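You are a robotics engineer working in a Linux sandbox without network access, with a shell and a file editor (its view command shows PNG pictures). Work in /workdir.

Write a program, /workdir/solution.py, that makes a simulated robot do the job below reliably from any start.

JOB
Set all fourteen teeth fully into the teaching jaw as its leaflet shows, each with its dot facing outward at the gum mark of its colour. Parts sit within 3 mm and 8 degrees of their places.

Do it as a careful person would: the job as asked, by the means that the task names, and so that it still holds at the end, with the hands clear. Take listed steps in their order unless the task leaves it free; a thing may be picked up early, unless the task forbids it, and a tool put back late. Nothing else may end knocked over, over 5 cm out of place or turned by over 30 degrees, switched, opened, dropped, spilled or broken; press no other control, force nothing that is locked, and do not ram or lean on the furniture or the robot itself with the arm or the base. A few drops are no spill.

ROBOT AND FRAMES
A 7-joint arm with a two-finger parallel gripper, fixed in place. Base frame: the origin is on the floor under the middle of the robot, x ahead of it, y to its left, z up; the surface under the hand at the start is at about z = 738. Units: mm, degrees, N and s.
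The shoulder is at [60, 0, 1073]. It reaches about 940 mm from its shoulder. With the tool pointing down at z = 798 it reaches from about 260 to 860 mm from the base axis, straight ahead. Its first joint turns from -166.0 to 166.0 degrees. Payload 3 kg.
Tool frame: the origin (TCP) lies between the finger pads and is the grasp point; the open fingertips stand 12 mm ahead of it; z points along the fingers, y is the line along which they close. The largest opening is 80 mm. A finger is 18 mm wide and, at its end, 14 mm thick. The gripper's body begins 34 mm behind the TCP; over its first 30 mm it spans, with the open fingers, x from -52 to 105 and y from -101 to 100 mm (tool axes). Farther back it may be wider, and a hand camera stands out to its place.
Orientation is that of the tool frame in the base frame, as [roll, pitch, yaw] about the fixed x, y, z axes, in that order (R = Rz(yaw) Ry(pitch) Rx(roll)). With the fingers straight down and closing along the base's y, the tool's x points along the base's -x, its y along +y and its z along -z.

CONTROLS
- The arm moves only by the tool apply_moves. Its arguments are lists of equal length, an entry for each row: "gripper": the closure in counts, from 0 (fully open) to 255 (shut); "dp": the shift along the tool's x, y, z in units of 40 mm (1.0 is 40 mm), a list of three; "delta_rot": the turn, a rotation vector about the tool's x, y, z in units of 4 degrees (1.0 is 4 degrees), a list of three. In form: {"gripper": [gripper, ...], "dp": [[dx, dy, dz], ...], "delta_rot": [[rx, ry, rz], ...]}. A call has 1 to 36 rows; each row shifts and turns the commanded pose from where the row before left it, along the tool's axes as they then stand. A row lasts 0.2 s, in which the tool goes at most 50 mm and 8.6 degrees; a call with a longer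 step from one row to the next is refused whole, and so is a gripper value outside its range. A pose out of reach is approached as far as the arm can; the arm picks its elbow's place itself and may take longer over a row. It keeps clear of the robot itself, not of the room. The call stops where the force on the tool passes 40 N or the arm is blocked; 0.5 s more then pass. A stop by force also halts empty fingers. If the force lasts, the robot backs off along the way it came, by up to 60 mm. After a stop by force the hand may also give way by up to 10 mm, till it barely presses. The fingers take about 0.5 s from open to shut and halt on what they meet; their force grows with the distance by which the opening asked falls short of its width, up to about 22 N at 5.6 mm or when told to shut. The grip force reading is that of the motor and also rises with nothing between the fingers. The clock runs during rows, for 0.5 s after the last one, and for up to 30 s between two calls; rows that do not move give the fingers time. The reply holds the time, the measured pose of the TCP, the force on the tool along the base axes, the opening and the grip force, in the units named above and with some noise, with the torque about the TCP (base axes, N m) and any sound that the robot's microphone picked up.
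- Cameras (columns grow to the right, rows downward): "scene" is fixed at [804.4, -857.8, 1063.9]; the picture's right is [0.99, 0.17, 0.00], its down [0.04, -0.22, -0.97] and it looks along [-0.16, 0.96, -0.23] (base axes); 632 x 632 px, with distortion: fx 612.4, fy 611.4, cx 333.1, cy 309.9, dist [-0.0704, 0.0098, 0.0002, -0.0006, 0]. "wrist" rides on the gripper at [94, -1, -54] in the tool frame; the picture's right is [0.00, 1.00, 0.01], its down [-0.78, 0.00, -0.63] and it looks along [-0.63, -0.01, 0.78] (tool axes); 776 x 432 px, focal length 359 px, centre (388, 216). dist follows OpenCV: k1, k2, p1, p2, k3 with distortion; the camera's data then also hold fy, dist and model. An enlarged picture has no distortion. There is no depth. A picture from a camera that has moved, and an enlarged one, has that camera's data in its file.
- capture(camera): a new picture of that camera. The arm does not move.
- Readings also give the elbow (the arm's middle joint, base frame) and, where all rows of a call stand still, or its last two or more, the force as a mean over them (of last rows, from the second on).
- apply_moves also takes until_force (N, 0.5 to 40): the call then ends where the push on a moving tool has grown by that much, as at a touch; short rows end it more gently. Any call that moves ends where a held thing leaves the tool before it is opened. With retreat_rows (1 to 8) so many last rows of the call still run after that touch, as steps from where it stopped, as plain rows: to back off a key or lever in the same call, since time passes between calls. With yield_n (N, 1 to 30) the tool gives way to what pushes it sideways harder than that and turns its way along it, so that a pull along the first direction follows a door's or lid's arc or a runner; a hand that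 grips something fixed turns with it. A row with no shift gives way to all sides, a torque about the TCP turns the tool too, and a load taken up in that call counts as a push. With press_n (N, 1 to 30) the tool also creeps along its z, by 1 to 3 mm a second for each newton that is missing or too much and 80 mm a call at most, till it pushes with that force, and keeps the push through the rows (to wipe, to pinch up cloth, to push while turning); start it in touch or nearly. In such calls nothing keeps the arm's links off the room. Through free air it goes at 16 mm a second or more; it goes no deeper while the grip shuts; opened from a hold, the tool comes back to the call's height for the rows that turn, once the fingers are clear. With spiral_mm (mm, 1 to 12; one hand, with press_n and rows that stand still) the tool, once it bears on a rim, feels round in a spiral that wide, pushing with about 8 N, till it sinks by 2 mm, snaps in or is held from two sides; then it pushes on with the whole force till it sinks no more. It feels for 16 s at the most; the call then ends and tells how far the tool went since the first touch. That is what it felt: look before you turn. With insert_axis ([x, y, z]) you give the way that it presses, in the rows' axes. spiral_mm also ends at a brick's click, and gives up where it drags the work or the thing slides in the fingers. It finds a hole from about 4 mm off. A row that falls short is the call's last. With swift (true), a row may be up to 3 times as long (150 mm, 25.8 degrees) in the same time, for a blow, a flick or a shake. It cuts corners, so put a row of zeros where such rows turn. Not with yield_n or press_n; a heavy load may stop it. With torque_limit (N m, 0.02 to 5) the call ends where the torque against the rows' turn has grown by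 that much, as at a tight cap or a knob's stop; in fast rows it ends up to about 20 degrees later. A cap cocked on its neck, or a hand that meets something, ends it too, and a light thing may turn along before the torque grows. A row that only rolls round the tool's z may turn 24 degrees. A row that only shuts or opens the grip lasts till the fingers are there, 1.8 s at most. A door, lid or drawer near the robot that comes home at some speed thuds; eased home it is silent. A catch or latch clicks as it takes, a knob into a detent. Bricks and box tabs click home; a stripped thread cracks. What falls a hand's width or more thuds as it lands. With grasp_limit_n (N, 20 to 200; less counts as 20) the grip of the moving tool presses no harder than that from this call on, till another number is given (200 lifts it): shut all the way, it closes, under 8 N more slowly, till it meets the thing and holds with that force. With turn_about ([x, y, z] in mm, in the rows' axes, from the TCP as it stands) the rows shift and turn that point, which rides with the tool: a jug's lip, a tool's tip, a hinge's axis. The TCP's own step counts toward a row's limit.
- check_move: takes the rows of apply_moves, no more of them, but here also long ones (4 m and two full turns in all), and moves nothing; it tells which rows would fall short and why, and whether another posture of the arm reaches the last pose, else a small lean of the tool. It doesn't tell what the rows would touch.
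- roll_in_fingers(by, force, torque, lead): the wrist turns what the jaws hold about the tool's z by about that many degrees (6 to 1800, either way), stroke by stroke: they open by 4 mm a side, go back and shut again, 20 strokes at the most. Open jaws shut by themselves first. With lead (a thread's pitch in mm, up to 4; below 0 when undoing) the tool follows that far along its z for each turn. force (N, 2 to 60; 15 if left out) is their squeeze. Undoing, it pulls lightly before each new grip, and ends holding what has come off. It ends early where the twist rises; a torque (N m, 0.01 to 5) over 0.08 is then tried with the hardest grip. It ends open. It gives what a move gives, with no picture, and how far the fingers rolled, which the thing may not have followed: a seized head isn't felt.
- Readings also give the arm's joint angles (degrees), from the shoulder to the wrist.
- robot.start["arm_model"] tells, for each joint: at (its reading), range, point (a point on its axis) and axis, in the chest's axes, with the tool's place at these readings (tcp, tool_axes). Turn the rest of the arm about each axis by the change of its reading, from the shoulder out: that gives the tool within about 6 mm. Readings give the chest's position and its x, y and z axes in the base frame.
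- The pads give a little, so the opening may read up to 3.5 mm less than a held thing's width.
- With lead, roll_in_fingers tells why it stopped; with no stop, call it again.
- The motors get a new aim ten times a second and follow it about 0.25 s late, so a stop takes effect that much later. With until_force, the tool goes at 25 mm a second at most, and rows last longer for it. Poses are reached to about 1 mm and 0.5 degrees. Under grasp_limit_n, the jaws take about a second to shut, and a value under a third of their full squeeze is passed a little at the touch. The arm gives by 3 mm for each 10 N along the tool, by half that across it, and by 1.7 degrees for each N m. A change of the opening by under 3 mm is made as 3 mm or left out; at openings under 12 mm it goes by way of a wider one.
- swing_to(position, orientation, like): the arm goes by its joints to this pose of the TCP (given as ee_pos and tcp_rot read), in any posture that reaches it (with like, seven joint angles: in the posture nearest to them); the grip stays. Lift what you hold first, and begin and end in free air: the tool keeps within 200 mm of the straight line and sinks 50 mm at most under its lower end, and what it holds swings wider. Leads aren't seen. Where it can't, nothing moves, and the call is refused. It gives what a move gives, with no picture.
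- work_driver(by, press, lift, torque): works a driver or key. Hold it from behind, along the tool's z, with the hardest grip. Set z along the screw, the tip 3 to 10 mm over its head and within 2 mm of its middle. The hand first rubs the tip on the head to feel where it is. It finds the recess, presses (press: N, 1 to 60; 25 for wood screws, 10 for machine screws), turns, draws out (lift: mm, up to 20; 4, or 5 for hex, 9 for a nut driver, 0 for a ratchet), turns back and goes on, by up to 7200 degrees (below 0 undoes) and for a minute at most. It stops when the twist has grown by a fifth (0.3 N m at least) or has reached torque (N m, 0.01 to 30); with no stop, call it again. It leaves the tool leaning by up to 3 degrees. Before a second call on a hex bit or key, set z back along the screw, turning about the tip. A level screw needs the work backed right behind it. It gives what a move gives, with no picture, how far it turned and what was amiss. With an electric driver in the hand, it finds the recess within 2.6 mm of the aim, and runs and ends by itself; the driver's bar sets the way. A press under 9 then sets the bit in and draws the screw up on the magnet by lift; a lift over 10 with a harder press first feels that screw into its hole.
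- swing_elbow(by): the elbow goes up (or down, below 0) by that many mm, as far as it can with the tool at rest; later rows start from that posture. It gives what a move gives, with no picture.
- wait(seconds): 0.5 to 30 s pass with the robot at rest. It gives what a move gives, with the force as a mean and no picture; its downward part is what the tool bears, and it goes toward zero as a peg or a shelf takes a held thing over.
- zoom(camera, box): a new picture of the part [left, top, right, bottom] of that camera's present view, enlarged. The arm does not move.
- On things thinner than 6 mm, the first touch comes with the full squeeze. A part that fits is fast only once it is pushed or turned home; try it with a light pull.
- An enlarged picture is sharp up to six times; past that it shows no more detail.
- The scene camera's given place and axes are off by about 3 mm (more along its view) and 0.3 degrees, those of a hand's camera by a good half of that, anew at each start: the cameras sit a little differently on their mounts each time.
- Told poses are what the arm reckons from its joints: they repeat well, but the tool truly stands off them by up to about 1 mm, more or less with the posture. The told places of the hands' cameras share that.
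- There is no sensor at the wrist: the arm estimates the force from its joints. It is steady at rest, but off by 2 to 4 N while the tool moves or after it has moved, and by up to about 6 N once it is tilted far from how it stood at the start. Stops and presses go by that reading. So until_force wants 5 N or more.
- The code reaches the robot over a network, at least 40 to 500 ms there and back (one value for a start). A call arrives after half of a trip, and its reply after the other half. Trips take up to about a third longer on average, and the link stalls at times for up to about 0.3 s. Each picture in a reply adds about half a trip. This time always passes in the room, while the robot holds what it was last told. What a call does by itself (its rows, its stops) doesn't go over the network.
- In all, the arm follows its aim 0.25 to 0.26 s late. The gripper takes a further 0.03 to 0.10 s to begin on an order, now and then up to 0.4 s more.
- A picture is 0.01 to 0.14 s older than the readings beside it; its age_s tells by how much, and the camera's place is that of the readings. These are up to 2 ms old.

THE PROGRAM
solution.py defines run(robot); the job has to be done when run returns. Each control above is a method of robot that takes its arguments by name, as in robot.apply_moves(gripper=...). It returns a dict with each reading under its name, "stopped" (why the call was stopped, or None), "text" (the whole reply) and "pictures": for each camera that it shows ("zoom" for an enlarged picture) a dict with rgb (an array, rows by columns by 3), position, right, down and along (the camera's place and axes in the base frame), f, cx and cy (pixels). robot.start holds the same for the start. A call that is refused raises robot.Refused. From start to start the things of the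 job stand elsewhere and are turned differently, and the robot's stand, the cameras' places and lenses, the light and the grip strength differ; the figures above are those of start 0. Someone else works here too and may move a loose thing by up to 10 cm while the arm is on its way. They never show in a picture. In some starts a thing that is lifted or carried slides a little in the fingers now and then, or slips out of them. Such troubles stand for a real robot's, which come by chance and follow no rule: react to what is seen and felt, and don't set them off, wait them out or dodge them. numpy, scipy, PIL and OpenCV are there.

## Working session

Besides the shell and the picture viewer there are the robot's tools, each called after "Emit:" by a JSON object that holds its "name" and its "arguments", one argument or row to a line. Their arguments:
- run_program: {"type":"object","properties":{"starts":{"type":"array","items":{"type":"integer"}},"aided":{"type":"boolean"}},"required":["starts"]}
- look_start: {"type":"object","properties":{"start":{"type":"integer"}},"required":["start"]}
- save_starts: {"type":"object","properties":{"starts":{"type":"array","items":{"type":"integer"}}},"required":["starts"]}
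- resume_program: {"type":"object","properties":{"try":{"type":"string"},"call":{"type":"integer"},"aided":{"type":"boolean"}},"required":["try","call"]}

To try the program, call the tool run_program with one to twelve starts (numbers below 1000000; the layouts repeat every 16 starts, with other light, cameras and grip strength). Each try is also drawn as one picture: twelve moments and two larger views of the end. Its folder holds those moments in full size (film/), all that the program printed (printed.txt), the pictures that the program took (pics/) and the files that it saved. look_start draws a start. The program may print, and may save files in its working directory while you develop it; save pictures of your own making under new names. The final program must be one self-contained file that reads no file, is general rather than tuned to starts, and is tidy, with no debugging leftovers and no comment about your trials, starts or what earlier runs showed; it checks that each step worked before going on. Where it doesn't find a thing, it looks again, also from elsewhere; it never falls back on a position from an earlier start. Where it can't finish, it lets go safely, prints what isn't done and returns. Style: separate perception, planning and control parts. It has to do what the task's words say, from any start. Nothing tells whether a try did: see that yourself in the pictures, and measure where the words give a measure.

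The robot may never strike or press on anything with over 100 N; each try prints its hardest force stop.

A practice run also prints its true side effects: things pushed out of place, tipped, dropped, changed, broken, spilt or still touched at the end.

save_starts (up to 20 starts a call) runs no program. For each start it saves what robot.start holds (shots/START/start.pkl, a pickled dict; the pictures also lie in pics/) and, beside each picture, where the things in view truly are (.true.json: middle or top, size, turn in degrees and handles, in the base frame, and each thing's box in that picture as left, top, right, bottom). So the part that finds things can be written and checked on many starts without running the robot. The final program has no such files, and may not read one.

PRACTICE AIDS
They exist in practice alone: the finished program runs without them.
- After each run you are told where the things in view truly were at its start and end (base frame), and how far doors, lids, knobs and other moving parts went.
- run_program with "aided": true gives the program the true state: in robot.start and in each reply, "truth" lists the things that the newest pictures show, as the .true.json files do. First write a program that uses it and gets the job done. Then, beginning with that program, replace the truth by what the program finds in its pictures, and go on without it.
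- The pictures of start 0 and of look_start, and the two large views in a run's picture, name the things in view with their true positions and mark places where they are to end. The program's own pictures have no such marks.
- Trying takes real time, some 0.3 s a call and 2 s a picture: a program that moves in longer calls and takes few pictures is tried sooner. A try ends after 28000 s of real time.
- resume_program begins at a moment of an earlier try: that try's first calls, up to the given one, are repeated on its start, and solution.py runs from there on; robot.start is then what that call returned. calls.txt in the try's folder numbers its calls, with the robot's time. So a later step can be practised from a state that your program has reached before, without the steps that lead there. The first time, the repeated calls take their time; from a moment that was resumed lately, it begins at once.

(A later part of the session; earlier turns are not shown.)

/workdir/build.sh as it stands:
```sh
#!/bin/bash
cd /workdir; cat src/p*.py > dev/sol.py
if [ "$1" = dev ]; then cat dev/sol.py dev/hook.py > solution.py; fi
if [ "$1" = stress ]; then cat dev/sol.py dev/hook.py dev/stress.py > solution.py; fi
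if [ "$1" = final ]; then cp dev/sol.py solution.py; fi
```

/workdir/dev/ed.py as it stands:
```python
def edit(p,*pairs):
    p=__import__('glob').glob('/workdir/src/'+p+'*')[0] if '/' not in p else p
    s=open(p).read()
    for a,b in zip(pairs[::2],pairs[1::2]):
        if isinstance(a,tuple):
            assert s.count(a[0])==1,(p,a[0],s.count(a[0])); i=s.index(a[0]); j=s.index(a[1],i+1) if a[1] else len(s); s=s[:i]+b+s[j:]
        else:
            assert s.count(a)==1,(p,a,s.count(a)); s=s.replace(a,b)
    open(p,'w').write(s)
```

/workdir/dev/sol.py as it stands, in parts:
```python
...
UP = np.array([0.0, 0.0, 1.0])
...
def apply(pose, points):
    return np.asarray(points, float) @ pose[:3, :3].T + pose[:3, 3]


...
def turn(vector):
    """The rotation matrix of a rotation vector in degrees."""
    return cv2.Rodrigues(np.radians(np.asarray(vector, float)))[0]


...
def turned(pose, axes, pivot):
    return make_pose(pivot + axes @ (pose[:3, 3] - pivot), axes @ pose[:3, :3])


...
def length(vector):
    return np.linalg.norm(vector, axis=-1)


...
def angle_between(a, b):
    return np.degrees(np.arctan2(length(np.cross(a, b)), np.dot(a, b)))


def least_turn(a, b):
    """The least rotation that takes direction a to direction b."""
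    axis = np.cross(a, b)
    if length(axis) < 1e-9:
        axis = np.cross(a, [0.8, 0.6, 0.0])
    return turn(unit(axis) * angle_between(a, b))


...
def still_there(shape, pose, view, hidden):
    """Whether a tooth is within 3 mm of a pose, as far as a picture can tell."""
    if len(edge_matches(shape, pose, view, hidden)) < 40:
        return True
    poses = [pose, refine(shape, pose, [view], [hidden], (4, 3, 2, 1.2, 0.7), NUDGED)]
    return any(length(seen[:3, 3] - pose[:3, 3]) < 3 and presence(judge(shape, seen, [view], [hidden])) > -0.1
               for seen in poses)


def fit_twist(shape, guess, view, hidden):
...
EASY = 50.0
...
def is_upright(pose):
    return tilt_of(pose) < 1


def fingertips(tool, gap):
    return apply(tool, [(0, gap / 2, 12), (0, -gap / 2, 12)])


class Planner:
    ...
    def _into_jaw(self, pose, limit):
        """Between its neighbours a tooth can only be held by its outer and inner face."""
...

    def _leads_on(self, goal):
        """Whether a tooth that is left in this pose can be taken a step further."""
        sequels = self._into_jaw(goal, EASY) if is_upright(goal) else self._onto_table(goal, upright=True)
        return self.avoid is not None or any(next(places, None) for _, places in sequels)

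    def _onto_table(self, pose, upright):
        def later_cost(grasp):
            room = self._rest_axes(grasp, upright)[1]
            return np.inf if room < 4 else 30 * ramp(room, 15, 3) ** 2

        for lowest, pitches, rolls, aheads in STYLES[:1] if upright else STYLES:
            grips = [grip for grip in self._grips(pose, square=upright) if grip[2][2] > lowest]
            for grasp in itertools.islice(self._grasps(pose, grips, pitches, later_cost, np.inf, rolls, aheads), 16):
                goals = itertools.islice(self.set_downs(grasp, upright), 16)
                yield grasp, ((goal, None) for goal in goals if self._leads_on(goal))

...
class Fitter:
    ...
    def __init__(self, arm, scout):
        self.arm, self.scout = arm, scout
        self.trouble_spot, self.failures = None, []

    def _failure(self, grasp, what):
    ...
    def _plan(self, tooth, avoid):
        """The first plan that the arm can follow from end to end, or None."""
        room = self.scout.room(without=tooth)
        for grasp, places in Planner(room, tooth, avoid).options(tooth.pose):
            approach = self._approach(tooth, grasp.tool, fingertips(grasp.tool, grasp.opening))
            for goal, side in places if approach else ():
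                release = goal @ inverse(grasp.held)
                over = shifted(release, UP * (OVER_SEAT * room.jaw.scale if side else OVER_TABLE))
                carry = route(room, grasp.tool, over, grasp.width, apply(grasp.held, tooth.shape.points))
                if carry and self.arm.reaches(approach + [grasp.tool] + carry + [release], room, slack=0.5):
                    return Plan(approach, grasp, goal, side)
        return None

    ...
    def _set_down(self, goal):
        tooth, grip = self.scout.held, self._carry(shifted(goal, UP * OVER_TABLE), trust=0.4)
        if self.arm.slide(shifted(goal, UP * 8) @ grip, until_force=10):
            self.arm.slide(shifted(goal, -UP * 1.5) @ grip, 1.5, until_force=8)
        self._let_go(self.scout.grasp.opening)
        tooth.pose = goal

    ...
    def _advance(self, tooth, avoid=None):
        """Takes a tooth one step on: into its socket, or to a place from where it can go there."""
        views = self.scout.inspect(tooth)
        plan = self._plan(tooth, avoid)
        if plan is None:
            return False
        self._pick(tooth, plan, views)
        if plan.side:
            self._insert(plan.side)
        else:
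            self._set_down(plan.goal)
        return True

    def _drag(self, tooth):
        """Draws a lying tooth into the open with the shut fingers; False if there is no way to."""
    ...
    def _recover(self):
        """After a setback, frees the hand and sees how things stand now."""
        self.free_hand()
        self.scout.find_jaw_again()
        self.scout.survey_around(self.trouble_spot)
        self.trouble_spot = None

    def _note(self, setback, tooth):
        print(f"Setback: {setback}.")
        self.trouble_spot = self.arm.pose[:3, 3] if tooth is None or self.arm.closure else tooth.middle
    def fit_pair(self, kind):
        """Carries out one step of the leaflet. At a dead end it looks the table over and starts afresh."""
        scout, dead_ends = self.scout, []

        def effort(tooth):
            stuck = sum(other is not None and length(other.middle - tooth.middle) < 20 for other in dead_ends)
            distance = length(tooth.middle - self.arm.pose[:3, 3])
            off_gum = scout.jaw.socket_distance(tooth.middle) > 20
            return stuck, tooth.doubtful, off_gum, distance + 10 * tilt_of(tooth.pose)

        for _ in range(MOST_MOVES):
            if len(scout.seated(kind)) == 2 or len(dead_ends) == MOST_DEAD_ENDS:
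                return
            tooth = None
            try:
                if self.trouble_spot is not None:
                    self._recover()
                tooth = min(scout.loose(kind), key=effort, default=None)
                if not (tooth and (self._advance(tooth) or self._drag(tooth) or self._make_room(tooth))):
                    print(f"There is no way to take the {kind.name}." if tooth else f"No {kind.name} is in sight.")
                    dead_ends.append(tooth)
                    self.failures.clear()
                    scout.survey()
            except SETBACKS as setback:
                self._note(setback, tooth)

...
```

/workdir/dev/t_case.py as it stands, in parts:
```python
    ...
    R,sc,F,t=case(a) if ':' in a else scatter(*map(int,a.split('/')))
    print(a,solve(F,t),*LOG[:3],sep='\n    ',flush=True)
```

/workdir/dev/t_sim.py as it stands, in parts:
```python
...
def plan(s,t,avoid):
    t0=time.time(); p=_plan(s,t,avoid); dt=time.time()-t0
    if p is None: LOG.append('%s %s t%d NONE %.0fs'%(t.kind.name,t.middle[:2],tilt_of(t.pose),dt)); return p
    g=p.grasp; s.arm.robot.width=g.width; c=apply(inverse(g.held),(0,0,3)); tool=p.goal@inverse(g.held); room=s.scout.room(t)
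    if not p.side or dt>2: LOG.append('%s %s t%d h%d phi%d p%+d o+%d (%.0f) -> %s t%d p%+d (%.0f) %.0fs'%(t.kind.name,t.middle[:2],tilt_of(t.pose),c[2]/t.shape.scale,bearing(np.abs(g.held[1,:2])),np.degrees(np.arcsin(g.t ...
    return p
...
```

```bash
cd /workdir && export OMP_NUM_THREADS=1 && python - <<'EOF'
import sys; sys.path.insert(0,'dev')
from ed import edit
edit('p8','''def fingertips(''','''def alike(a, b):
    """Whether two poses of a tooth are much the same to the hand."""
    turns = [angle_between(a[:3, axis], b[:3, axis]) for axis in ((1, 2) if is_upright(a) else (2,))]
    return length(a[:3, 3] - b[:3, 3]) < 60 and max(turns) < 30


def fingertips(''',
('    def _leads_on(','    def _onto_table('),'''    def _leads_on(self, goal):
        """Whether a tooth that is left in this pose can be taken a step further, also if it settles a little."""
        if self.avoid is not None or is_upright(goal):
            return self.avoid is not None or any(self._into_jaw(goal, EASY))
        flat = least_turn(goal[:3, 2], goal[:3, 2] * (1, 1, 0))
        poses = [turned(goal, turn(UP * swing) @ flat, apply(goal, self.shape.middle)) for swing in (-10, 10)]
        return all(any(next(places, None) for _, places in self._onto_table(pose, upright=True)) for pose in poses)

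''')
edit('p9','''        self.trouble_spot, self.failures = None, []
''','''        self.trouble_spot = None
        # Not to be tried again: places where the fingertips failed, and poses in which a tooth got no further.
        self.failures, self.stalls = [], []
''',
'''            for goal, side in places if approach else ():
''','''            for goal, side in places if approach else ():
                if not side and any(alike(goal, pose) for pose in self.stalls + [tooth.pose]):
                    continue
''',
'''        else:
            self._set_down(plan.goal)
        return True
''','''            return True
        if is_upright(plan.goal) == is_upright(tooth.pose):
            self.stalls.append(tooth.pose)
        self._set_down(plan.goal)
        return True
''',
'''        scout, dead_ends = self.scout, []
''','''        scout, dead_ends = self.scout, []
        self.failures, self.stalls = [], []
''','''                    self.failures.clear()
''','''                    self.failures, self.stalls = [], []
''')
EOF
./build.sh; sed -i 's/\*LOG\[:3\],sep/*LOG[:5],sep/' dev/t_case.py; (python dev/t_sim.py job 0 2 3 10 15 > /tmp/j1.txt 2>&1 &); python dev/t_case.py 023_start5010:227 023_start5010:351 023_start5010:744; sleep 60; grep "^start\|t8" /tmp/j1.txt | cut -c1-140
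```

```text
023_start5010:227
    3
    large incisor [-39. 453.] t86 h28 phi39 p-14 o+14 (13) -> [702. 383.] t85 p-16 (36) 6s
    large incisor [679. 392.] t85 h35 phi39 p-20 o+14 (10) -> [679. 392.] t0 p+65 (10) 1s
023_start5010:351
    3
    large incisor [-41. 430.] t87 h28 phi66 p+0 o+14 (19) -> [191. 567.] t85 p+1 (17) 6s
    large incisor [167. 565.] t85 h35 phi66 p-20 o+14 (10) -> [679. 392.] t0 p+65 (10) 1s
023_start5010:744
    3
    large incisor [679. 392.] t89 h28 phi26 p+0 o+14 (21) -> [703. 399.] t85 p+4 (30) 5s
    large incisor [679. 392.] t85 h28 phi26 p-25 o+14 (7) -> [679. 392.] t0 p+60 (8) 1s
```

```bash
cd /workdir && cat /tmp/j1.txt | tail -40; ps aux | grep python | head; cat build.sh; wc -l src/*
```

```text
agent    10142  0.0  0.0   4320  2664 ?        S    22:51   0:00 grep python
#!/bin/bash
cd /workdir; cat src/p*.py > dev/sol.py
if [ "$1" = dev ]; then cat dev/sol.py dev/hook.py > solution.py; fi
if [ "$1" = stress ]; then cat dev/sol.py dev/hook.py dev/stress.py > solution.py; fi
if [ "$1" = final ]; then cp dev/sol.py solution.py; fi
   110 src/p0_geometry.py
   165 src/p1_shapes.py
   124 src/p2_view.py
   150 src/p3_jaw.py
   261 src/p4_toothfit.py
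   165 src/p5_table.py
   144 src/p6_world.py
   343 src/p7_room.py
   253 src/p8_plan.py
   613 src/p9_control.py
  2328 total
```

```bash
cd /workdir && cat src/p8_plan.py
```

```text
# =============================================================================================
# Planning: grasps, and where to take a tooth
# =============================================================================================

PAD_MIDDLE, PAD_GIVE = 3.0, 1.2
RELEASE = 6.0
EASY = 50.0
FARTHEST = 990.0

# held is the tooth's pose in the tool frame; goal is its pose when let go; side is None short of the jaw.
Grasp = namedtuple("Grasp", "tool held width opening")
Plan = namedtuple("Plan", "approach grasp goal side")

# Ways to hold a tooth, from the soundest to the most makeshift: the least height on the tooth, pitches, rolls,
# and how far out on the pads it sits.
STYLES = ((15, range(-50, 51, 5), (0,), (0,)),
          (0, range(-50, 51, 10), (0, -9, 9, -18, 18), (0, 5)),
          (0, (0, -8, 8), (0,), (8, 10, 12)))

# The heights at which a tooth may be gripped, each after its cost. The root gives the pads little hold.
STANDING_GRIPS = ((0, 28), (2, 31), (10, 34))
LYING_GRIPS = ((0, 28), (4, 24), (6, 32), (20, 17), (50, 9))

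# Ways to press on a tooth: the pitch, and the x at which the fingertips bear on it.
PRESS_STYLES = ((0, -5), (0, 5), (25, -9), (-25, 9), (40, -9), (52, -9), (62, -9))


def is_upright(pose):
    return tilt_of(pose) < 1


def alike(a, b):
    """Whether two poses of a tooth are much the same to the hand."""
    turns = [angle_between(a[:3, axis], b[:3, axis]) for axis in ((1, 2) if is_upright(a) else (2,))]
    return length(a[:3, 3] - b[:3, 3]) < 60 and max(turns) < 30


def fingertips(tool, gap):
    return apply(tool, [(0, gap / 2, 12), (0, -gap / 2, 12)])


class Planner:
    """Finds ways to take one tooth: into its socket if the grip allows, else to a better place on the table."""

    def __init__(self, room, tooth, avoid=None):
        self.room, self.shape, self.origin, self.avoid = room, tooth.shape, tooth.middle, avoid
        self.sides = {1, -1} - {other.side for other in room.teeth if other.kind is tooth.kind}

    def options(self, pose):
        """Yields grasps, the most direct first, each with the places (goal, side) that it can take the tooth to."""
        if self.avoid is None:
            yield from self._into_jaw(pose, EASY)
        yield from self._onto_table(pose, upright=True)
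        if self.avoid is None:
            yield from self._into_jaw(pose, np.inf)
        if not is_upright(pose):
            yield from self._onto_table(pose, upright=False)

    def _grips(self, pose, square):
        """(cost, closing heading, contact in the tooth's frame) of the ways to squeeze a tooth with level fingers."""
        first = bearing(pose[:3, 1]) if abs(pose[2, 2]) > 0.98 else bearing(pose[:3, 2]) + 90
        for heading in first + np.arange(0, 360, 15):
            x, y, z = np.abs(towards(heading) @ pose[:3, :3])
            askew, cornered = np.degrees(np.arcsin(min(z, 1))), 45 - abs(bearing((x, y)) - 45)
            if askew > 78 and not square:
                yield 25, heading, self.shape.middle
            elif askew < (12 if square else 31):
                for cost, height in STANDING_GRIPS if pose[2, 2] > 0.8 else LYING_GRIPS:
                    yield cost + askew + 0.4 * cornered * abs(pose[2, 2]), heading, UP * height * self.shape.scale

    def _grasp(self, pose, heading, pitch, roll, contact, aside, ahead, spare):
        """The grasp for one choice of the free values, or None if the pads would miss."""
        contact, axes = apply(pose, contact), down(heading + 90) @ turn((roll, 0, 0)) @ turn((0, pitch, 0))
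        tool = make_pose(contact - axes @ (aside, 0, PAD_MIDDLE + ahead), axes)
        points = apply(inverse(tool) @ pose, self.shape.points)
        opening = min(2 * np.abs(points[np.abs(points[:, 0]) < 22, 1]).max() + spare, 79)
        tool = shifted(tool, UP * max(2 - self.room.tip_room(tool, opening), 0))
        held, contact = inverse(tool) @ pose, apply(inverse(tool), contact)
        if abs(held[1, 2]) < 0.7:
            held = turned(held, least_turn(held[:3, 2], held[:3, 2] * (1, 0, 1)), contact)
        points = apply(held, self.shape.points)
        on_pad = (np.abs(points[:, 0]) < 11) & (np.abs(points[:, 2] - PAD_MIDDLE) < 11)
        if abs(contact[0]) > 7 or contact[2] > PAD_MIDDLE + max(ahead + 1, 7) or points[on_pad, 2].min(initial=12) > 8:
            return None
        if box_distances(points, HAND[:3]).min() < 2:
            return None
        return Grasp(tool, held, np.ptp(points[on_pad, 1]), opening)

    def _closes_freely(self, grasp):
        """Whether the fingers meet nothing else as they come down and close."""
        stages = (28, grasp.opening), (14, grasp.opening), (0, (grasp.opening + grasp.width) / 2), (0, grasp.width)
        return all(self.room.finger_room(shifted(grasp.tool, UP * rise), gap) > 1 for rise, gap in stages)

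    def _grasps(self, pose, grips, pitches, later_cost, limit=np.inf, rolls=(0,), aheads=(0,)):
        """Yields the best grasp for each orientation, by their own cost and by that of what follows."""
        options = [(cost + pitch ** 2 / 60 + abs(roll) + 2 * abs(aside) + 3 * ahead + (14 - spare),
                    (heading, pitch, roll, contact, aside, ahead, spare))
                   for (cost, heading, contact), pitch, roll, aside, ahead, spare
                   in itertools.product(grips, pitches, rolls, (0, -4, 4), aheads, (14, 7))]
        taken = set()

        def extra_cost(choice):
            grasp = None if choice[:3] in taken else self._grasp(pose, *choice)
            cost = np.inf if grasp is None else self.room.cost(grasp.tool, grasp.opening)
            return cost + later_cost(grasp) if cost < np.inf and self._closes_freely(grasp) else np.inf

        for _, choice in cheapest(options, extra_cost, limit):
            if choice[:3] not in taken:
                taken.add(choice[:3])
                yield self._grasp(pose, *choice)

    def _seating_cost(self, grasp, side):
        seat = self.room.jaw.seat(self.shape.kind, side)
        toward_teeth = grasp.held[0, 0] * side < 0
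        across_jaw = apply(inverse(self.room.jaw.pose), self.origin)[0] * side < 0
        cost = self.room.cost(seat @ inverse(grasp.held), grasp.width + RELEASE, snug=True)
        return cost + 4 * toward_teeth + 6 * across_jaw

    def _into_jaw(self, pose, limit):
        """Between its neighbours a tooth can only be held by its outer and inner face."""
        def later_cost(grasp):
            return min((self._seating_cost(grasp, side) for side in self.sides), default=np.inf)

        if is_upright(pose):
            grips = [grip for grip in self._grips(pose, square=True) if abs(towards(grip[1]) @ pose[:3, 1]) > 0.99]
            for grasp in self._grasps(pose, grips, range(-30, 31, 6), later_cost, limit):
                sides = sorted((self._seating_cost(grasp, side), side) for side in self.sides)
                yield grasp, iter([(self.room.jaw.seat(self.shape.kind, side), side)
                                   for cost, side in sides if cost < np.inf])

    @cached_property
    def _spots(self):
        """(cost, point) of some free places on the table."""
        table = self.room.table
        points = table.grid[::6, ::6].reshape(-1, 3)
        points = points[(self.room.floor(points) == table.z) & (table.edge_distance(points) > 35)]
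        clear = cKDTree(self.room.points[:, :2]).query(points[:, :2])[0] - self.shape.radius
        stand, radius = table.stand_distance(points), length(points[:, :2])
        costs = (30 * ramp(clear, 45, 10) + 30 * ramp(table.edge_distance(points), 130, 35) + 20 * ramp(stand, 100, 40)
                 + 20 * ramp(radius, 700, 840) + 20 * ramp(radius, 520, 400)
                 + 0.03 * (length(points - self.origin) + length(points - self.room.jaw.pose[:3, 3])))
        costs[(clear < 10) | (stand < 40) | (radius < 380) | (radius > 840)] = np.inf
        if self.avoid is not None:
            costs[length(points - self.avoid) < 170] = np.inf
        spots = []
        while len(spots) < 10 and costs.min(initial=np.inf) < np.inf:
            spots.append((costs.min(), points[costs.argmin()]))
            costs[length(points - spots[-1][1]) < 40] = np.inf
        return spots

    def _resting(self, axes, spot):
        """The pose in which a tooth with these axes touches the table at a spot."""
        middle = axes @ self.shape.middle * (1, 1, 0)
        return make_pose(spot - middle - UP * (self.shape.points @ axes[2]).min(), axes)

    def _rest_axes(self, grasp, upright):
        """The axes, up to a turn about the vertical, with which a held tooth can be set on a bare table."""
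        axes = grasp.tool[:3, :3] @ grasp.held[:3, :3]
        ways = [axes[:, 2]] if abs(axes[2, 2]) < 0.8 else [grasp.tool[:3, 0], -grasp.tool[:3, 0]]
        lying = [least_turn(axes[:, 2], unit(way * (1, 1, 0)) + 0.08 * UP) @ axes for way in ways if not upright]
        choices = lying or [np.eye(3)]
        tips = np.vstack([corners(*box) for box in finger_boxes(grasp.opening)])
        tools = [self._resting(axes, np.zeros(3)) @ inverse(grasp.held) for axes in choices]
        rooms = [min((apply(tool, HAND_POINTS)[:, 2] - HAND_RADII).min(), 15 * apply(tool, tips)[:, 2].min())
                 for tool in tools]
        return choices[np.argmax(rooms)], max(rooms)

    def set_downs(self, grasp, upright):
        """Yields poses on the table in which a held tooth can be left, the easiest first, and no two alike."""
        axes, _ = self._rest_axes(grasp, upright)
        options = [(cost, (yaw, self._resting(turn(UP * yaw) @ axes, spot)))
                   for cost, spot in self._spots for yaw in range(0, 360, 20)]
        taken = []

        def extra_cost(choice):
            goal = choice[1]
            tool = goal @ inverse(grasp.held)
            cost = self.room.cost(shifted(tool, UP), grasp.opening) + abs(twist_of(tool) - twist_of(grasp.tool)) / 40
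            if upright and cost < np.inf:
                grip = goal[:3, 3] + UP * 31 * self.shape.scale
                cost += min(self.room.cost(make_pose(grip, down(bearing(way * goal[:3, 0]))),
                                           2 * self.shape.radius + 14) for way in (1, -1))
            return cost

        for _, (yaw, goal) in cheapest(options, extra_cost):
            if all(abs(wrap(yaw - other)) > 30 or length(goal[:3, 3] - place) > 100 for other, place in taken):
                taken.append((yaw, goal[:3, 3]))
                yield goal

    def _leads_on(self, goal):
        """Whether a tooth that is left in this pose can be taken a step further, also if it settles a little."""
        if self.avoid is not None or is_upright(goal):
            return self.avoid is not None or any(self._into_jaw(goal, EASY))
        flat = least_turn(goal[:3, 2], goal[:3, 2] * (1, 1, 0))
        poses = [turned(goal, turn(UP * swing) @ flat, apply(goal, self.shape.middle)) for swing in (-10, 10)]
        return all(any(next(places, None) for _, places in self._onto_table(pose, upright=True)) for pose in poses)

    def _onto_table(self, pose, upright):
        def later_cost(grasp):
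            room = self._rest_axes(grasp, upright)[1]
            return np.inf if room < 4 else 30 * ramp(room, 15, 3) ** 2

        for lowest, pitches, rolls, aheads in STYLES[:1] if upright else STYLES:
            grips = [grip for grip in self._grips(pose, square=upright) if grip[2][2] > lowest]
            for grasp in itertools.islice(self._grasps(pose, grips, pitches, later_cost, np.inf, rolls, aheads), 16):
                goals = itertools.islice(self.set_downs(grasp, upright), 16)
                yield grasp, ((goal, None) for goal in goals if self._leads_on(goal))

    def _escapes(self, pose):
        """(cost, shift) of the few level moves that do most to bring a lying tooth into the open, and within reach."""
        room, table, points = self.room, self.room.table, apply(pose, self.shape.points)
        things = cKDTree(room.points[room.points[:, 2] > points[:, 2].min() + 3, :2])

        def openness(shift):
            moved = points + shift
            return min(things.query(moved[:, :2])[0].min(), table.stand_distance(moved).min() / 2,
                       table.edge_distance(moved).min() / 3, (FARTHEST - length(moved.mean(0) - SHOULDER)) / 4)

        escapes = []
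        for heading, distance in itertools.product(range(0, 360, 15), (16, 28, 40)):
            course = [openness(towards(heading) * way) for way in range(0, distance + 1, 4)]
            stays_free = min(course) > min(course[0], 4) - 1 and course[2] > min(course[0] + 0.5, 2)
            if stays_free and course[-1] > course[0] + 3:
                escapes.append((2 * max(24 - course[-1], 0) + distance / 4, towards(heading) * distance))
        return sorted(escapes, key=lambda escape: escape[0])[:12]

    def _presses(self, pose):
        """(cost, tool) of the ways to set the shut fingers on a lying tooth. The root, being flat, does not roll."""
        shape = self.shape
        body = apply(pose, np.vstack([shape.collar.points, shape.crown.points]))
        root, crown = shape.root.points * (1, 1, 0) + UP * 7, shape.points * (1, 1, 0) + UP * 29 * shape.scale
        for cost, section in ((0, root), (25, crown)):
            section = apply(pose, section)
            contact = np.r_[section.mean(0)[:2], section[:, 2].max()]
            for heading, (pitch, x), y in itertools.product(range(0, 360, 15), PRESS_STYLES, (0, -9, 9)):
                axes = down(bearing(pose[:3, 2]) + heading) @ turn((0, pitch, 0))
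                tool = make_pose(contact - axes @ (x, y, 12), axes)
                if cost or box_distances(apply(inverse(tool), body), finger_boxes(0)).min() > 1:
                    yield cost + abs(pitch) / 4 + abs(y) / 2, tool

    def drags(self, pose):
        """Yields (tool, shift): where to press on a lying tooth that can't be gripped, and how to draw it clear."""
        presses = itertools.islice(cheapest(self._presses(pose), lambda tool: self.room.cost(tool, 0)), 40)
        options = [(cost + more, (tool, shift))
                   for (cost, tool), (more, shift) in itertools.product(presses, self._escapes(pose))]

        def extra_cost(drag):
            tool, shift = drag
            return max(self.room.cost(shifted(tool, shift * share), 0) for share in (0.5, 1))

        return (drag for _, drag in cheapest(options, extra_cost))
```

```bash
cd /workdir && sed -n 1,330p src/p9_control.py
```

```text
# =============================================================================================
# Control: the arm and its camera
# =============================================================================================


class Setback(Exception):
    """A step did not work out."""


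# A fit that breaks down on a picture counts like any other step that did not work out.
SETBACKS = (Setback, ValueError, IndexError, cv2.error)


class Arm:
    def __init__(self, robot):
        self.robot, self.reading, self.closure = robot, robot.start, 0
        self.linkage = Linkage(robot.start)
        self.lens = View(robot.start["pictures"]["wrist"])
        self.camera = Camera(inverse(self.pose) @ self.lens.pose, self.lens.size / 2 / self.lens.f)
        self.correction, self.gains = np.eye(4), np.ones(3)

    @property
    def pose(self):
        axes = Rotation.from_euler("xyz", self.reading["tcp_rot"], degrees=True).as_matrix()
        return make_pose(self.reading["ee_pos"], axes)

    @property
    def joints(self):
        return np.array(self.reading["joint angles"])

    @property
    def gap(self):
        return self.reading["finger_gap"]

    @property
    def shut(self):
        return self.gap < 4

    def _call(self, control, **arguments):
        try:
            return control(**arguments)
        except self.robot.Refused as refusal:
            raise Setback(f"the robot refused: {refusal}") from refusal

    def _rows(self, poses):
        steps = [inverse(a) @ b for a, b in zip([self.pose] + poses, poses)]
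        return dict(gripper=[self.closure] * len(steps), dp=[(step[:3, 3] / 40).tolist() for step in steps],
                    delta_rot=[(turn_vector(step[:3, :3]) / 4).tolist() for step in steps])

    def follow(self, poses, **options):
        """Moves through poses and lets the arm settle; False if it was stopped or fell short."""
        poses = poses + poses[-1:] * 2
        while poses:
            poses = self.linkage.paced(self.joints, [self.pose] + poses) or in_rows([self.pose] + poses)
            rows, poses = poses[:36], poses[36:]
            self.reading = self._call(self.robot.apply_moves, **self._rows(rows), **options)
            if self.reading["stopped"] or length((self.pose - rows[-1])[:3, 3]) > 15:
                return False
        return True

    def slide(self, goal, step=20.0, **options):
        return self.follow(even_steps(self.pose, goal, step, 4), **options)

    def press(self, force, poses, **options):
        """Pushes straight down while it moves through some poses."""
        self.reading = self._call(self.robot.apply_moves, **self._rows(poses), press_n=force,
                                  insert_axis=(-self.pose[2, :3]).tolist(), **options)

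    def aim_gap(self, gap):
        """Sets the opening that the fingers take in the next move."""
        self.closure = int(np.clip(round(255 * (1 - gap / 80)), 0, 255))

    def set_gap(self, gap):
        self.aim_gap(gap)
        self.follow([self.pose] * 2)

    def back_off(self, way):
        """Goes back a few steps along a way on which the arm was stopped."""
        misses = [length(apply(pose - self.pose, HAND_POINTS)).max() for pose in way]
        self.follow(way[:max(np.argmin(misses), 1)][:-5:-1])

    def reaches(self, poses, room, slack=2.0):
        """Whether the joints can follow a way, and the arm keeps clear of the room and of itself on it."""
        if self.linkage.paced(self.joints, [self.pose] + poses, slack, room) is None:
            return False
        chosen = np.unique(np.linspace(0, len(poses) - 1, 24).round().astype(int))
        try:
            verdict = self.robot.check_move(**self._rows([poses[index] for index in chosen]))
        except self.robot.Refused:
            return False
        return "row" not in str(verdict.get("would fall short"))

    def straighten(self):
        """Takes out the elbow's sideways drift, which builds up as the hand turns to and fro."""
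        place = dict(position=self.reading["ee_pos"], orientation=self.reading["tcp_rot"])
        for joints in self.linkage.straightening(self.joints) if abs(self.joints[2]) > 20 else ():
            try:
                self.reading = self.robot.swing_to(**place, like=joints.tolist())
            except self.robot.Refused:
                return
            if self.reading["stopped"]:
                raise Setback(f"the arm {self.reading['stopped']}")

    def view_of(self, picture, tool, gap):
        return View(picture, self.correction, self.gains, tool, gap)

    def look(self, point=None, half=None):
        """A picture from the hand camera: all that it sees, or enlarged to half mm around a point."""
        middle = extent = self.lens.size / 2
        if half:
            x, y, z = apply(inverse(self.pose @ self.camera.mount @ self.correction), point)
            extent = extent * np.clip(half * self.lens.f / z / extent[1], 1 / 6, 1)
            middle = np.clip(middle + self.lens.f * np.array([x, y]) / z, extent, self.lens.size - extent)
        box = np.clip([middle - extent, middle + extent], 0, self.lens.size).ravel().tolist()
        picture = self._call(self.robot.zoom, camera="wrist", box=box)["pictures"]["zoom"]
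        return self.view_of(picture, self.pose, self.gap)


# =============================================================================================
# Control: looking around
# =============================================================================================

TOLD_SURFACE = 738.0
CLEAR_HEIGHT = 305.0


class Scout:
    """Moves the hand about, and keeps what is known of the table, the jaw and the teeth."""

    def __init__(self, arm):
        self.arm = arm
        self.jaw = self.table = self.shapes = None
        self.teeth = []
        self.held = self.grasp = None
        self.surveys = 0

    def room(self, without=None):
        return Room(self.table, self.jaw, [tooth for tooth in self.teeth if tooth not in (without, self.held)])

    def seated(self, kind=None):
        return [tooth for tooth in self.teeth if tooth.side and kind in (None, tooth.kind)]

    def loose(self, kind=None):
        return [tooth for tooth in self.teeth if not tooth.side and kind in (None, tooth.kind)]

    def missing(self):
        """The names of the teeth that the jaw still lacks."""
        return [kind.name for kind in KINDS for _ in range(2 - len(self.seated(kind)))]

    @property
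    def front(self):
        return bearing(-self.table.frame[:3, 1])

    def way_to(self, goal):
        """A free way to a tool pose that the arm can follow, or None."""
        gap, load = (self.grasp.width, apply(self.grasp.held, self.held.shape.points)) if self.held else (80, None)
        room = self.room()
        way = route(room, self.arm.pose, goal, gap, load)
        return way if way and self.arm.reaches(way, room) else None

    def travel(self, way):
        if way is None:
            raise Setback("there is no free way")
        if not self.held:
            self.arm.aim_gap(80)
        start = self.arm.pose
        arrived = self.arm.follow(way)
        if self.held and self.arm.shut:
            raise self.lose(self.held, "has slipped out of the fingers")
        if not arrived:
            setback = Setback(f"the arm {self.arm.reading['stopped'] or 'fell short'}")
            self.arm.back_off([start] + way)
            raise setback

    def _look_from_above(self, point, heading, surface):
        """A view from a height that clears the stands, wherever they are."""
        radius = np.clip(length(point[:2]), 380, 740)
        goal = make_pose(radius * towards(bearing(point)) + UP * (surface + CLEAR_HEIGHT), down(heading))
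        risen = shifted(self.arm.pose, UP * max(goal[2, 3] - self.arm.pose[2, 3], 0))
        self.travel([risen] + between(risen, goal))
        self.arm.straighten()
        return self.arm.look()

    def look_from(self, tools, point=None, half=None):
        """A view from the first of some tool poses that the arm can get to, or None."""
        for way in filter(None, map(self.way_to, itertools.islice(tools, 25))):
            self.travel(way)
            self.arm.straighten()
            return self.arm.look(point, half)
        return None

    def look_over(self, point, heading, half=None):
        return self.look_from(viewpoints(self.room(), self.arm.camera, self.arm.pose, point, heading, 290), point, half)

    def look_at(self, tooth, heading):
        tools = viewpoints(self.room(without=tooth), self.arm.camera, self.arm.pose, tooth.middle, heading, 210)
        return self.look_from(tools, tooth.middle, 44)

    def _first_sight(self):
        """Looks where the scene camera shows something pink, then all around, till it sees the jaw."""
        level, start = TOLD_SURFACE + GUM_HEIGHT, self.arm.robot.start
        around = [620 * towards(angle) for angle in (30, 55, 5, -20, -45)]
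        for place in pink_places(View(start["pictures"]["scene"]), level)[:2] + around:
            view = self._look_from_above(place - 130 * towards(bearing(place)), bearing(place) + 180, TOLD_SURFACE)
            jaw = detect_jaw(view, level)
            if jaw is not None:
                return view, jaw
        raise Setback("the teaching jaw is nowhere to be seen")

    def _calibrate(self, views):
        """Fits the jaw and the camera's mount to some views, and returns these corrected."""
        sightings = []
        for view in views:
            jaw, seen = track_jaw(view, self.jaw, 22, view.fingers, 6, stretch=True)
            if jaw is not None:
                sightings.append(track_jaw(view, jaw, 2, view.fingers, 6, stretch=True)[1] or seen)
        if len(sightings) < 2:
            raise Setback("the jaw is not where it was first seen")
        jaw, correction, misfit = calibrate(sightings, self.jaw)
        if misfit > 1.0:
            raise Setback("the views of the jaw disagree")
        self.jaw, self.arm.correction = jaw, correction
        return [self.arm.view_of(view.picture, view.tool, view.gap) for view in views]

    def explore(self):
        """Finds the jaw, maps the table from above, and calibrates the camera on closer views of the jaw."""
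        first, self.jaw = self._first_sight()
        self.arm.gains = white_gains([first, self.arm.look(self.jaw.place(PLATE_MIDDLE), 20)], self.jaw)
        views = [self.arm.view_of(first.picture, first.tool, first.gap)]
        frame = table_frame(views, surfaces(views, self.jaw), self.jaw)
        front = bearing(-frame[:3, 1])
        views += [self._look_from_above(apply(frame, (x, -110, 0)), front, self.jaw.table)
                  for x in (170, 380, -170, -380)]
        views = self._calibrate(views)
        self.table = Table(views, self.jaw)
        close = [self.look_from(jaw_viewpoints(self.room(), self.arm.camera, front + swing, pitch))
                 for swing, pitch in ((-90, -20), (-90, 30), (0, 0), (90, 30), (90, -20))]
        self.table = Table(self._calibrate(views + [view for view in close if view]), self.jaw)
        self.shapes = {kind: ToothShape(kind, self.jaw.scale) for kind in KINDS}

    def _update_teeth(self, views, least=0.0):
        """Adds the loose teeth that some views show. Of two fits in one place, the clearer or newer one counts."""
        fits = [(presence(fit), shape, fit.pose) for kind, shape in self.shapes.items() if len(self.seated(kind)) < 2
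                for fit in find_teeth(shape, views, self.table, self.jaw, self.teeth)]
        fits.sort(key=lambda fit: -fit[0])
        found = [Tooth(shape, pose, doubtful=merit < 0.12) for merit, shape, pose in fits if merit > least]
        teeth = self.seated()
        for tooth in found + self.loose():
            if len(self.seated(tooth.kind)) < 2 and all(length(tooth.middle - other.middle) > 14 for other in teeth):
                teeth.append(tooth)
        self.teeth = teeth

    def lose(self, tooth, how):
        """Forgets a tooth that is not where it was believed to be."""
        self.teeth.remove(tooth)
        self.held = None
        return Setback(f"a {tooth.kind.name} {how}")

    def survey(self):
        """Looks along the whole table both ways, each time from somewhat other places."""
        along, offset = bearing(self.table.frame[:3, 0]), (0, 50, -50)[self.surveys % 3]
        swing, least = ((25, 0), (5, -0.04), (50, -0.08), (-15, -0.12))[self.surveys % 4]
        self.surveys += 1
        points = [self.table.middle_line(x + offset) + UP * 20 for x in range(-400, 561, 160)]
        points = [point for point in points if length(point[:2]) < 950]
        stations = [(point, along + 180 + swing) for point in points]
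        stations += [(point, along - swing) for point in points[::-1]]
        self._update_teeth(list(filter(None, itertools.starmap(self.look_over, stations))), least)

    def take_stock(self):
        self.survey()
        if any(len(self.loose(kind)) < 2 for kind in KINDS):
            self.survey()

    def survey_around(self, point):
        point = np.r_[point[:2], self.table.z + 20]
        views = [self.look_over(point, self.front + swing) for swing in (-80, -25, 30, 85)]
        self._update_teeth([view for view in views if view])

    def things_around(self, tooth):
        return gum_pieces(self.jaw) + [other.points for other in self.teeth if other is not tooth]

    def _next_heading(self, tooth, views):
        """Where to look from next: toward the dot, from a new side, and without turning far."""
        facing = bearing(-tooth.pose[:3, 1]) if tilt_of(tooth.pose) < 20 else bearing(-tooth.pose[:3, 2])
        taken = [bearing(view.eye - tooth.middle) for view in views]

        def cost(heading):
            turning = abs(twist_of(make_pose(tooth.middle, down(heading))) - twist_of(self.arm.pose))
            sameness = sum(max(70 - abs(wrap(heading - other)), 0) for other in taken)
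            return abs(wrap(heading - facing)) + turning / 4 + 5 * sameness

        return min(range(0, 360, 10), key=cost)

    def inspect(self, tooth):
        """Looks at a tooth from several sides till its pose is certain, and returns the views.

        Near a stand it has to show more clearly, since the leaflet's print can pass for a tooth."""
        views, merit = [], 0.0
        for _ in range(5):
            views += filter(None, [self.look_at(tooth, self._next_heading(tooth, views))])
            if len(views) > 1:
                reach = 27 if tooth.doubtful else 15
                fits = locate_among(tooth.shape, tooth.middle, reach, views, self.things_around(tooth), self.jaw)
                merit = presence(fits[0]) if fits else -1
                if merit < -0.12:
                    break
                tooth.pose = fits[0].pose
                if merit > 0.18 and (lead_of(fits) > 0.1 or not is_upright(tooth.pose)):
                    break
        least = 0.2 * ramp(self.table.stand_distance(tooth.middle), 35, 10) - 0.04
        if merit < least or any(length(tooth.middle - other.middle) < 9 for other in self.seated()):
            raise self.lose(tooth, "is not where it was")
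        return views

    def socket_fit(self, tooth, view):
        """The fit of a tooth in its socket, or None if the view doesn't show it there."""
        others = [other for other in self.seated() if other is not tooth]
        fit = view and fit_seated(tooth.shape, tooth.pose, view, others)
        return fit if fit and presence(fit) > -0.05 else None

    def jaw_in(self, view):
        """The jaw as one view places it, or None if it shows no marks about where they were."""
        seen = find_marks(view, self.jaw, 4, covered(view, [tooth.points for tooth in self.teeth]))
        offsets = view.on_level(seen.pixels, self.jaw.pose[2, 3]) - self.jaw.place(MARKS[seen.marks])
        if not len(offsets) or np.median(length(offsets)) > 2.5:
            return None
        return Jaw(shifted(self.jaw.pose, np.median(offsets, 0)), self.jaw.scale)

    def find_jaw_again(self):
```

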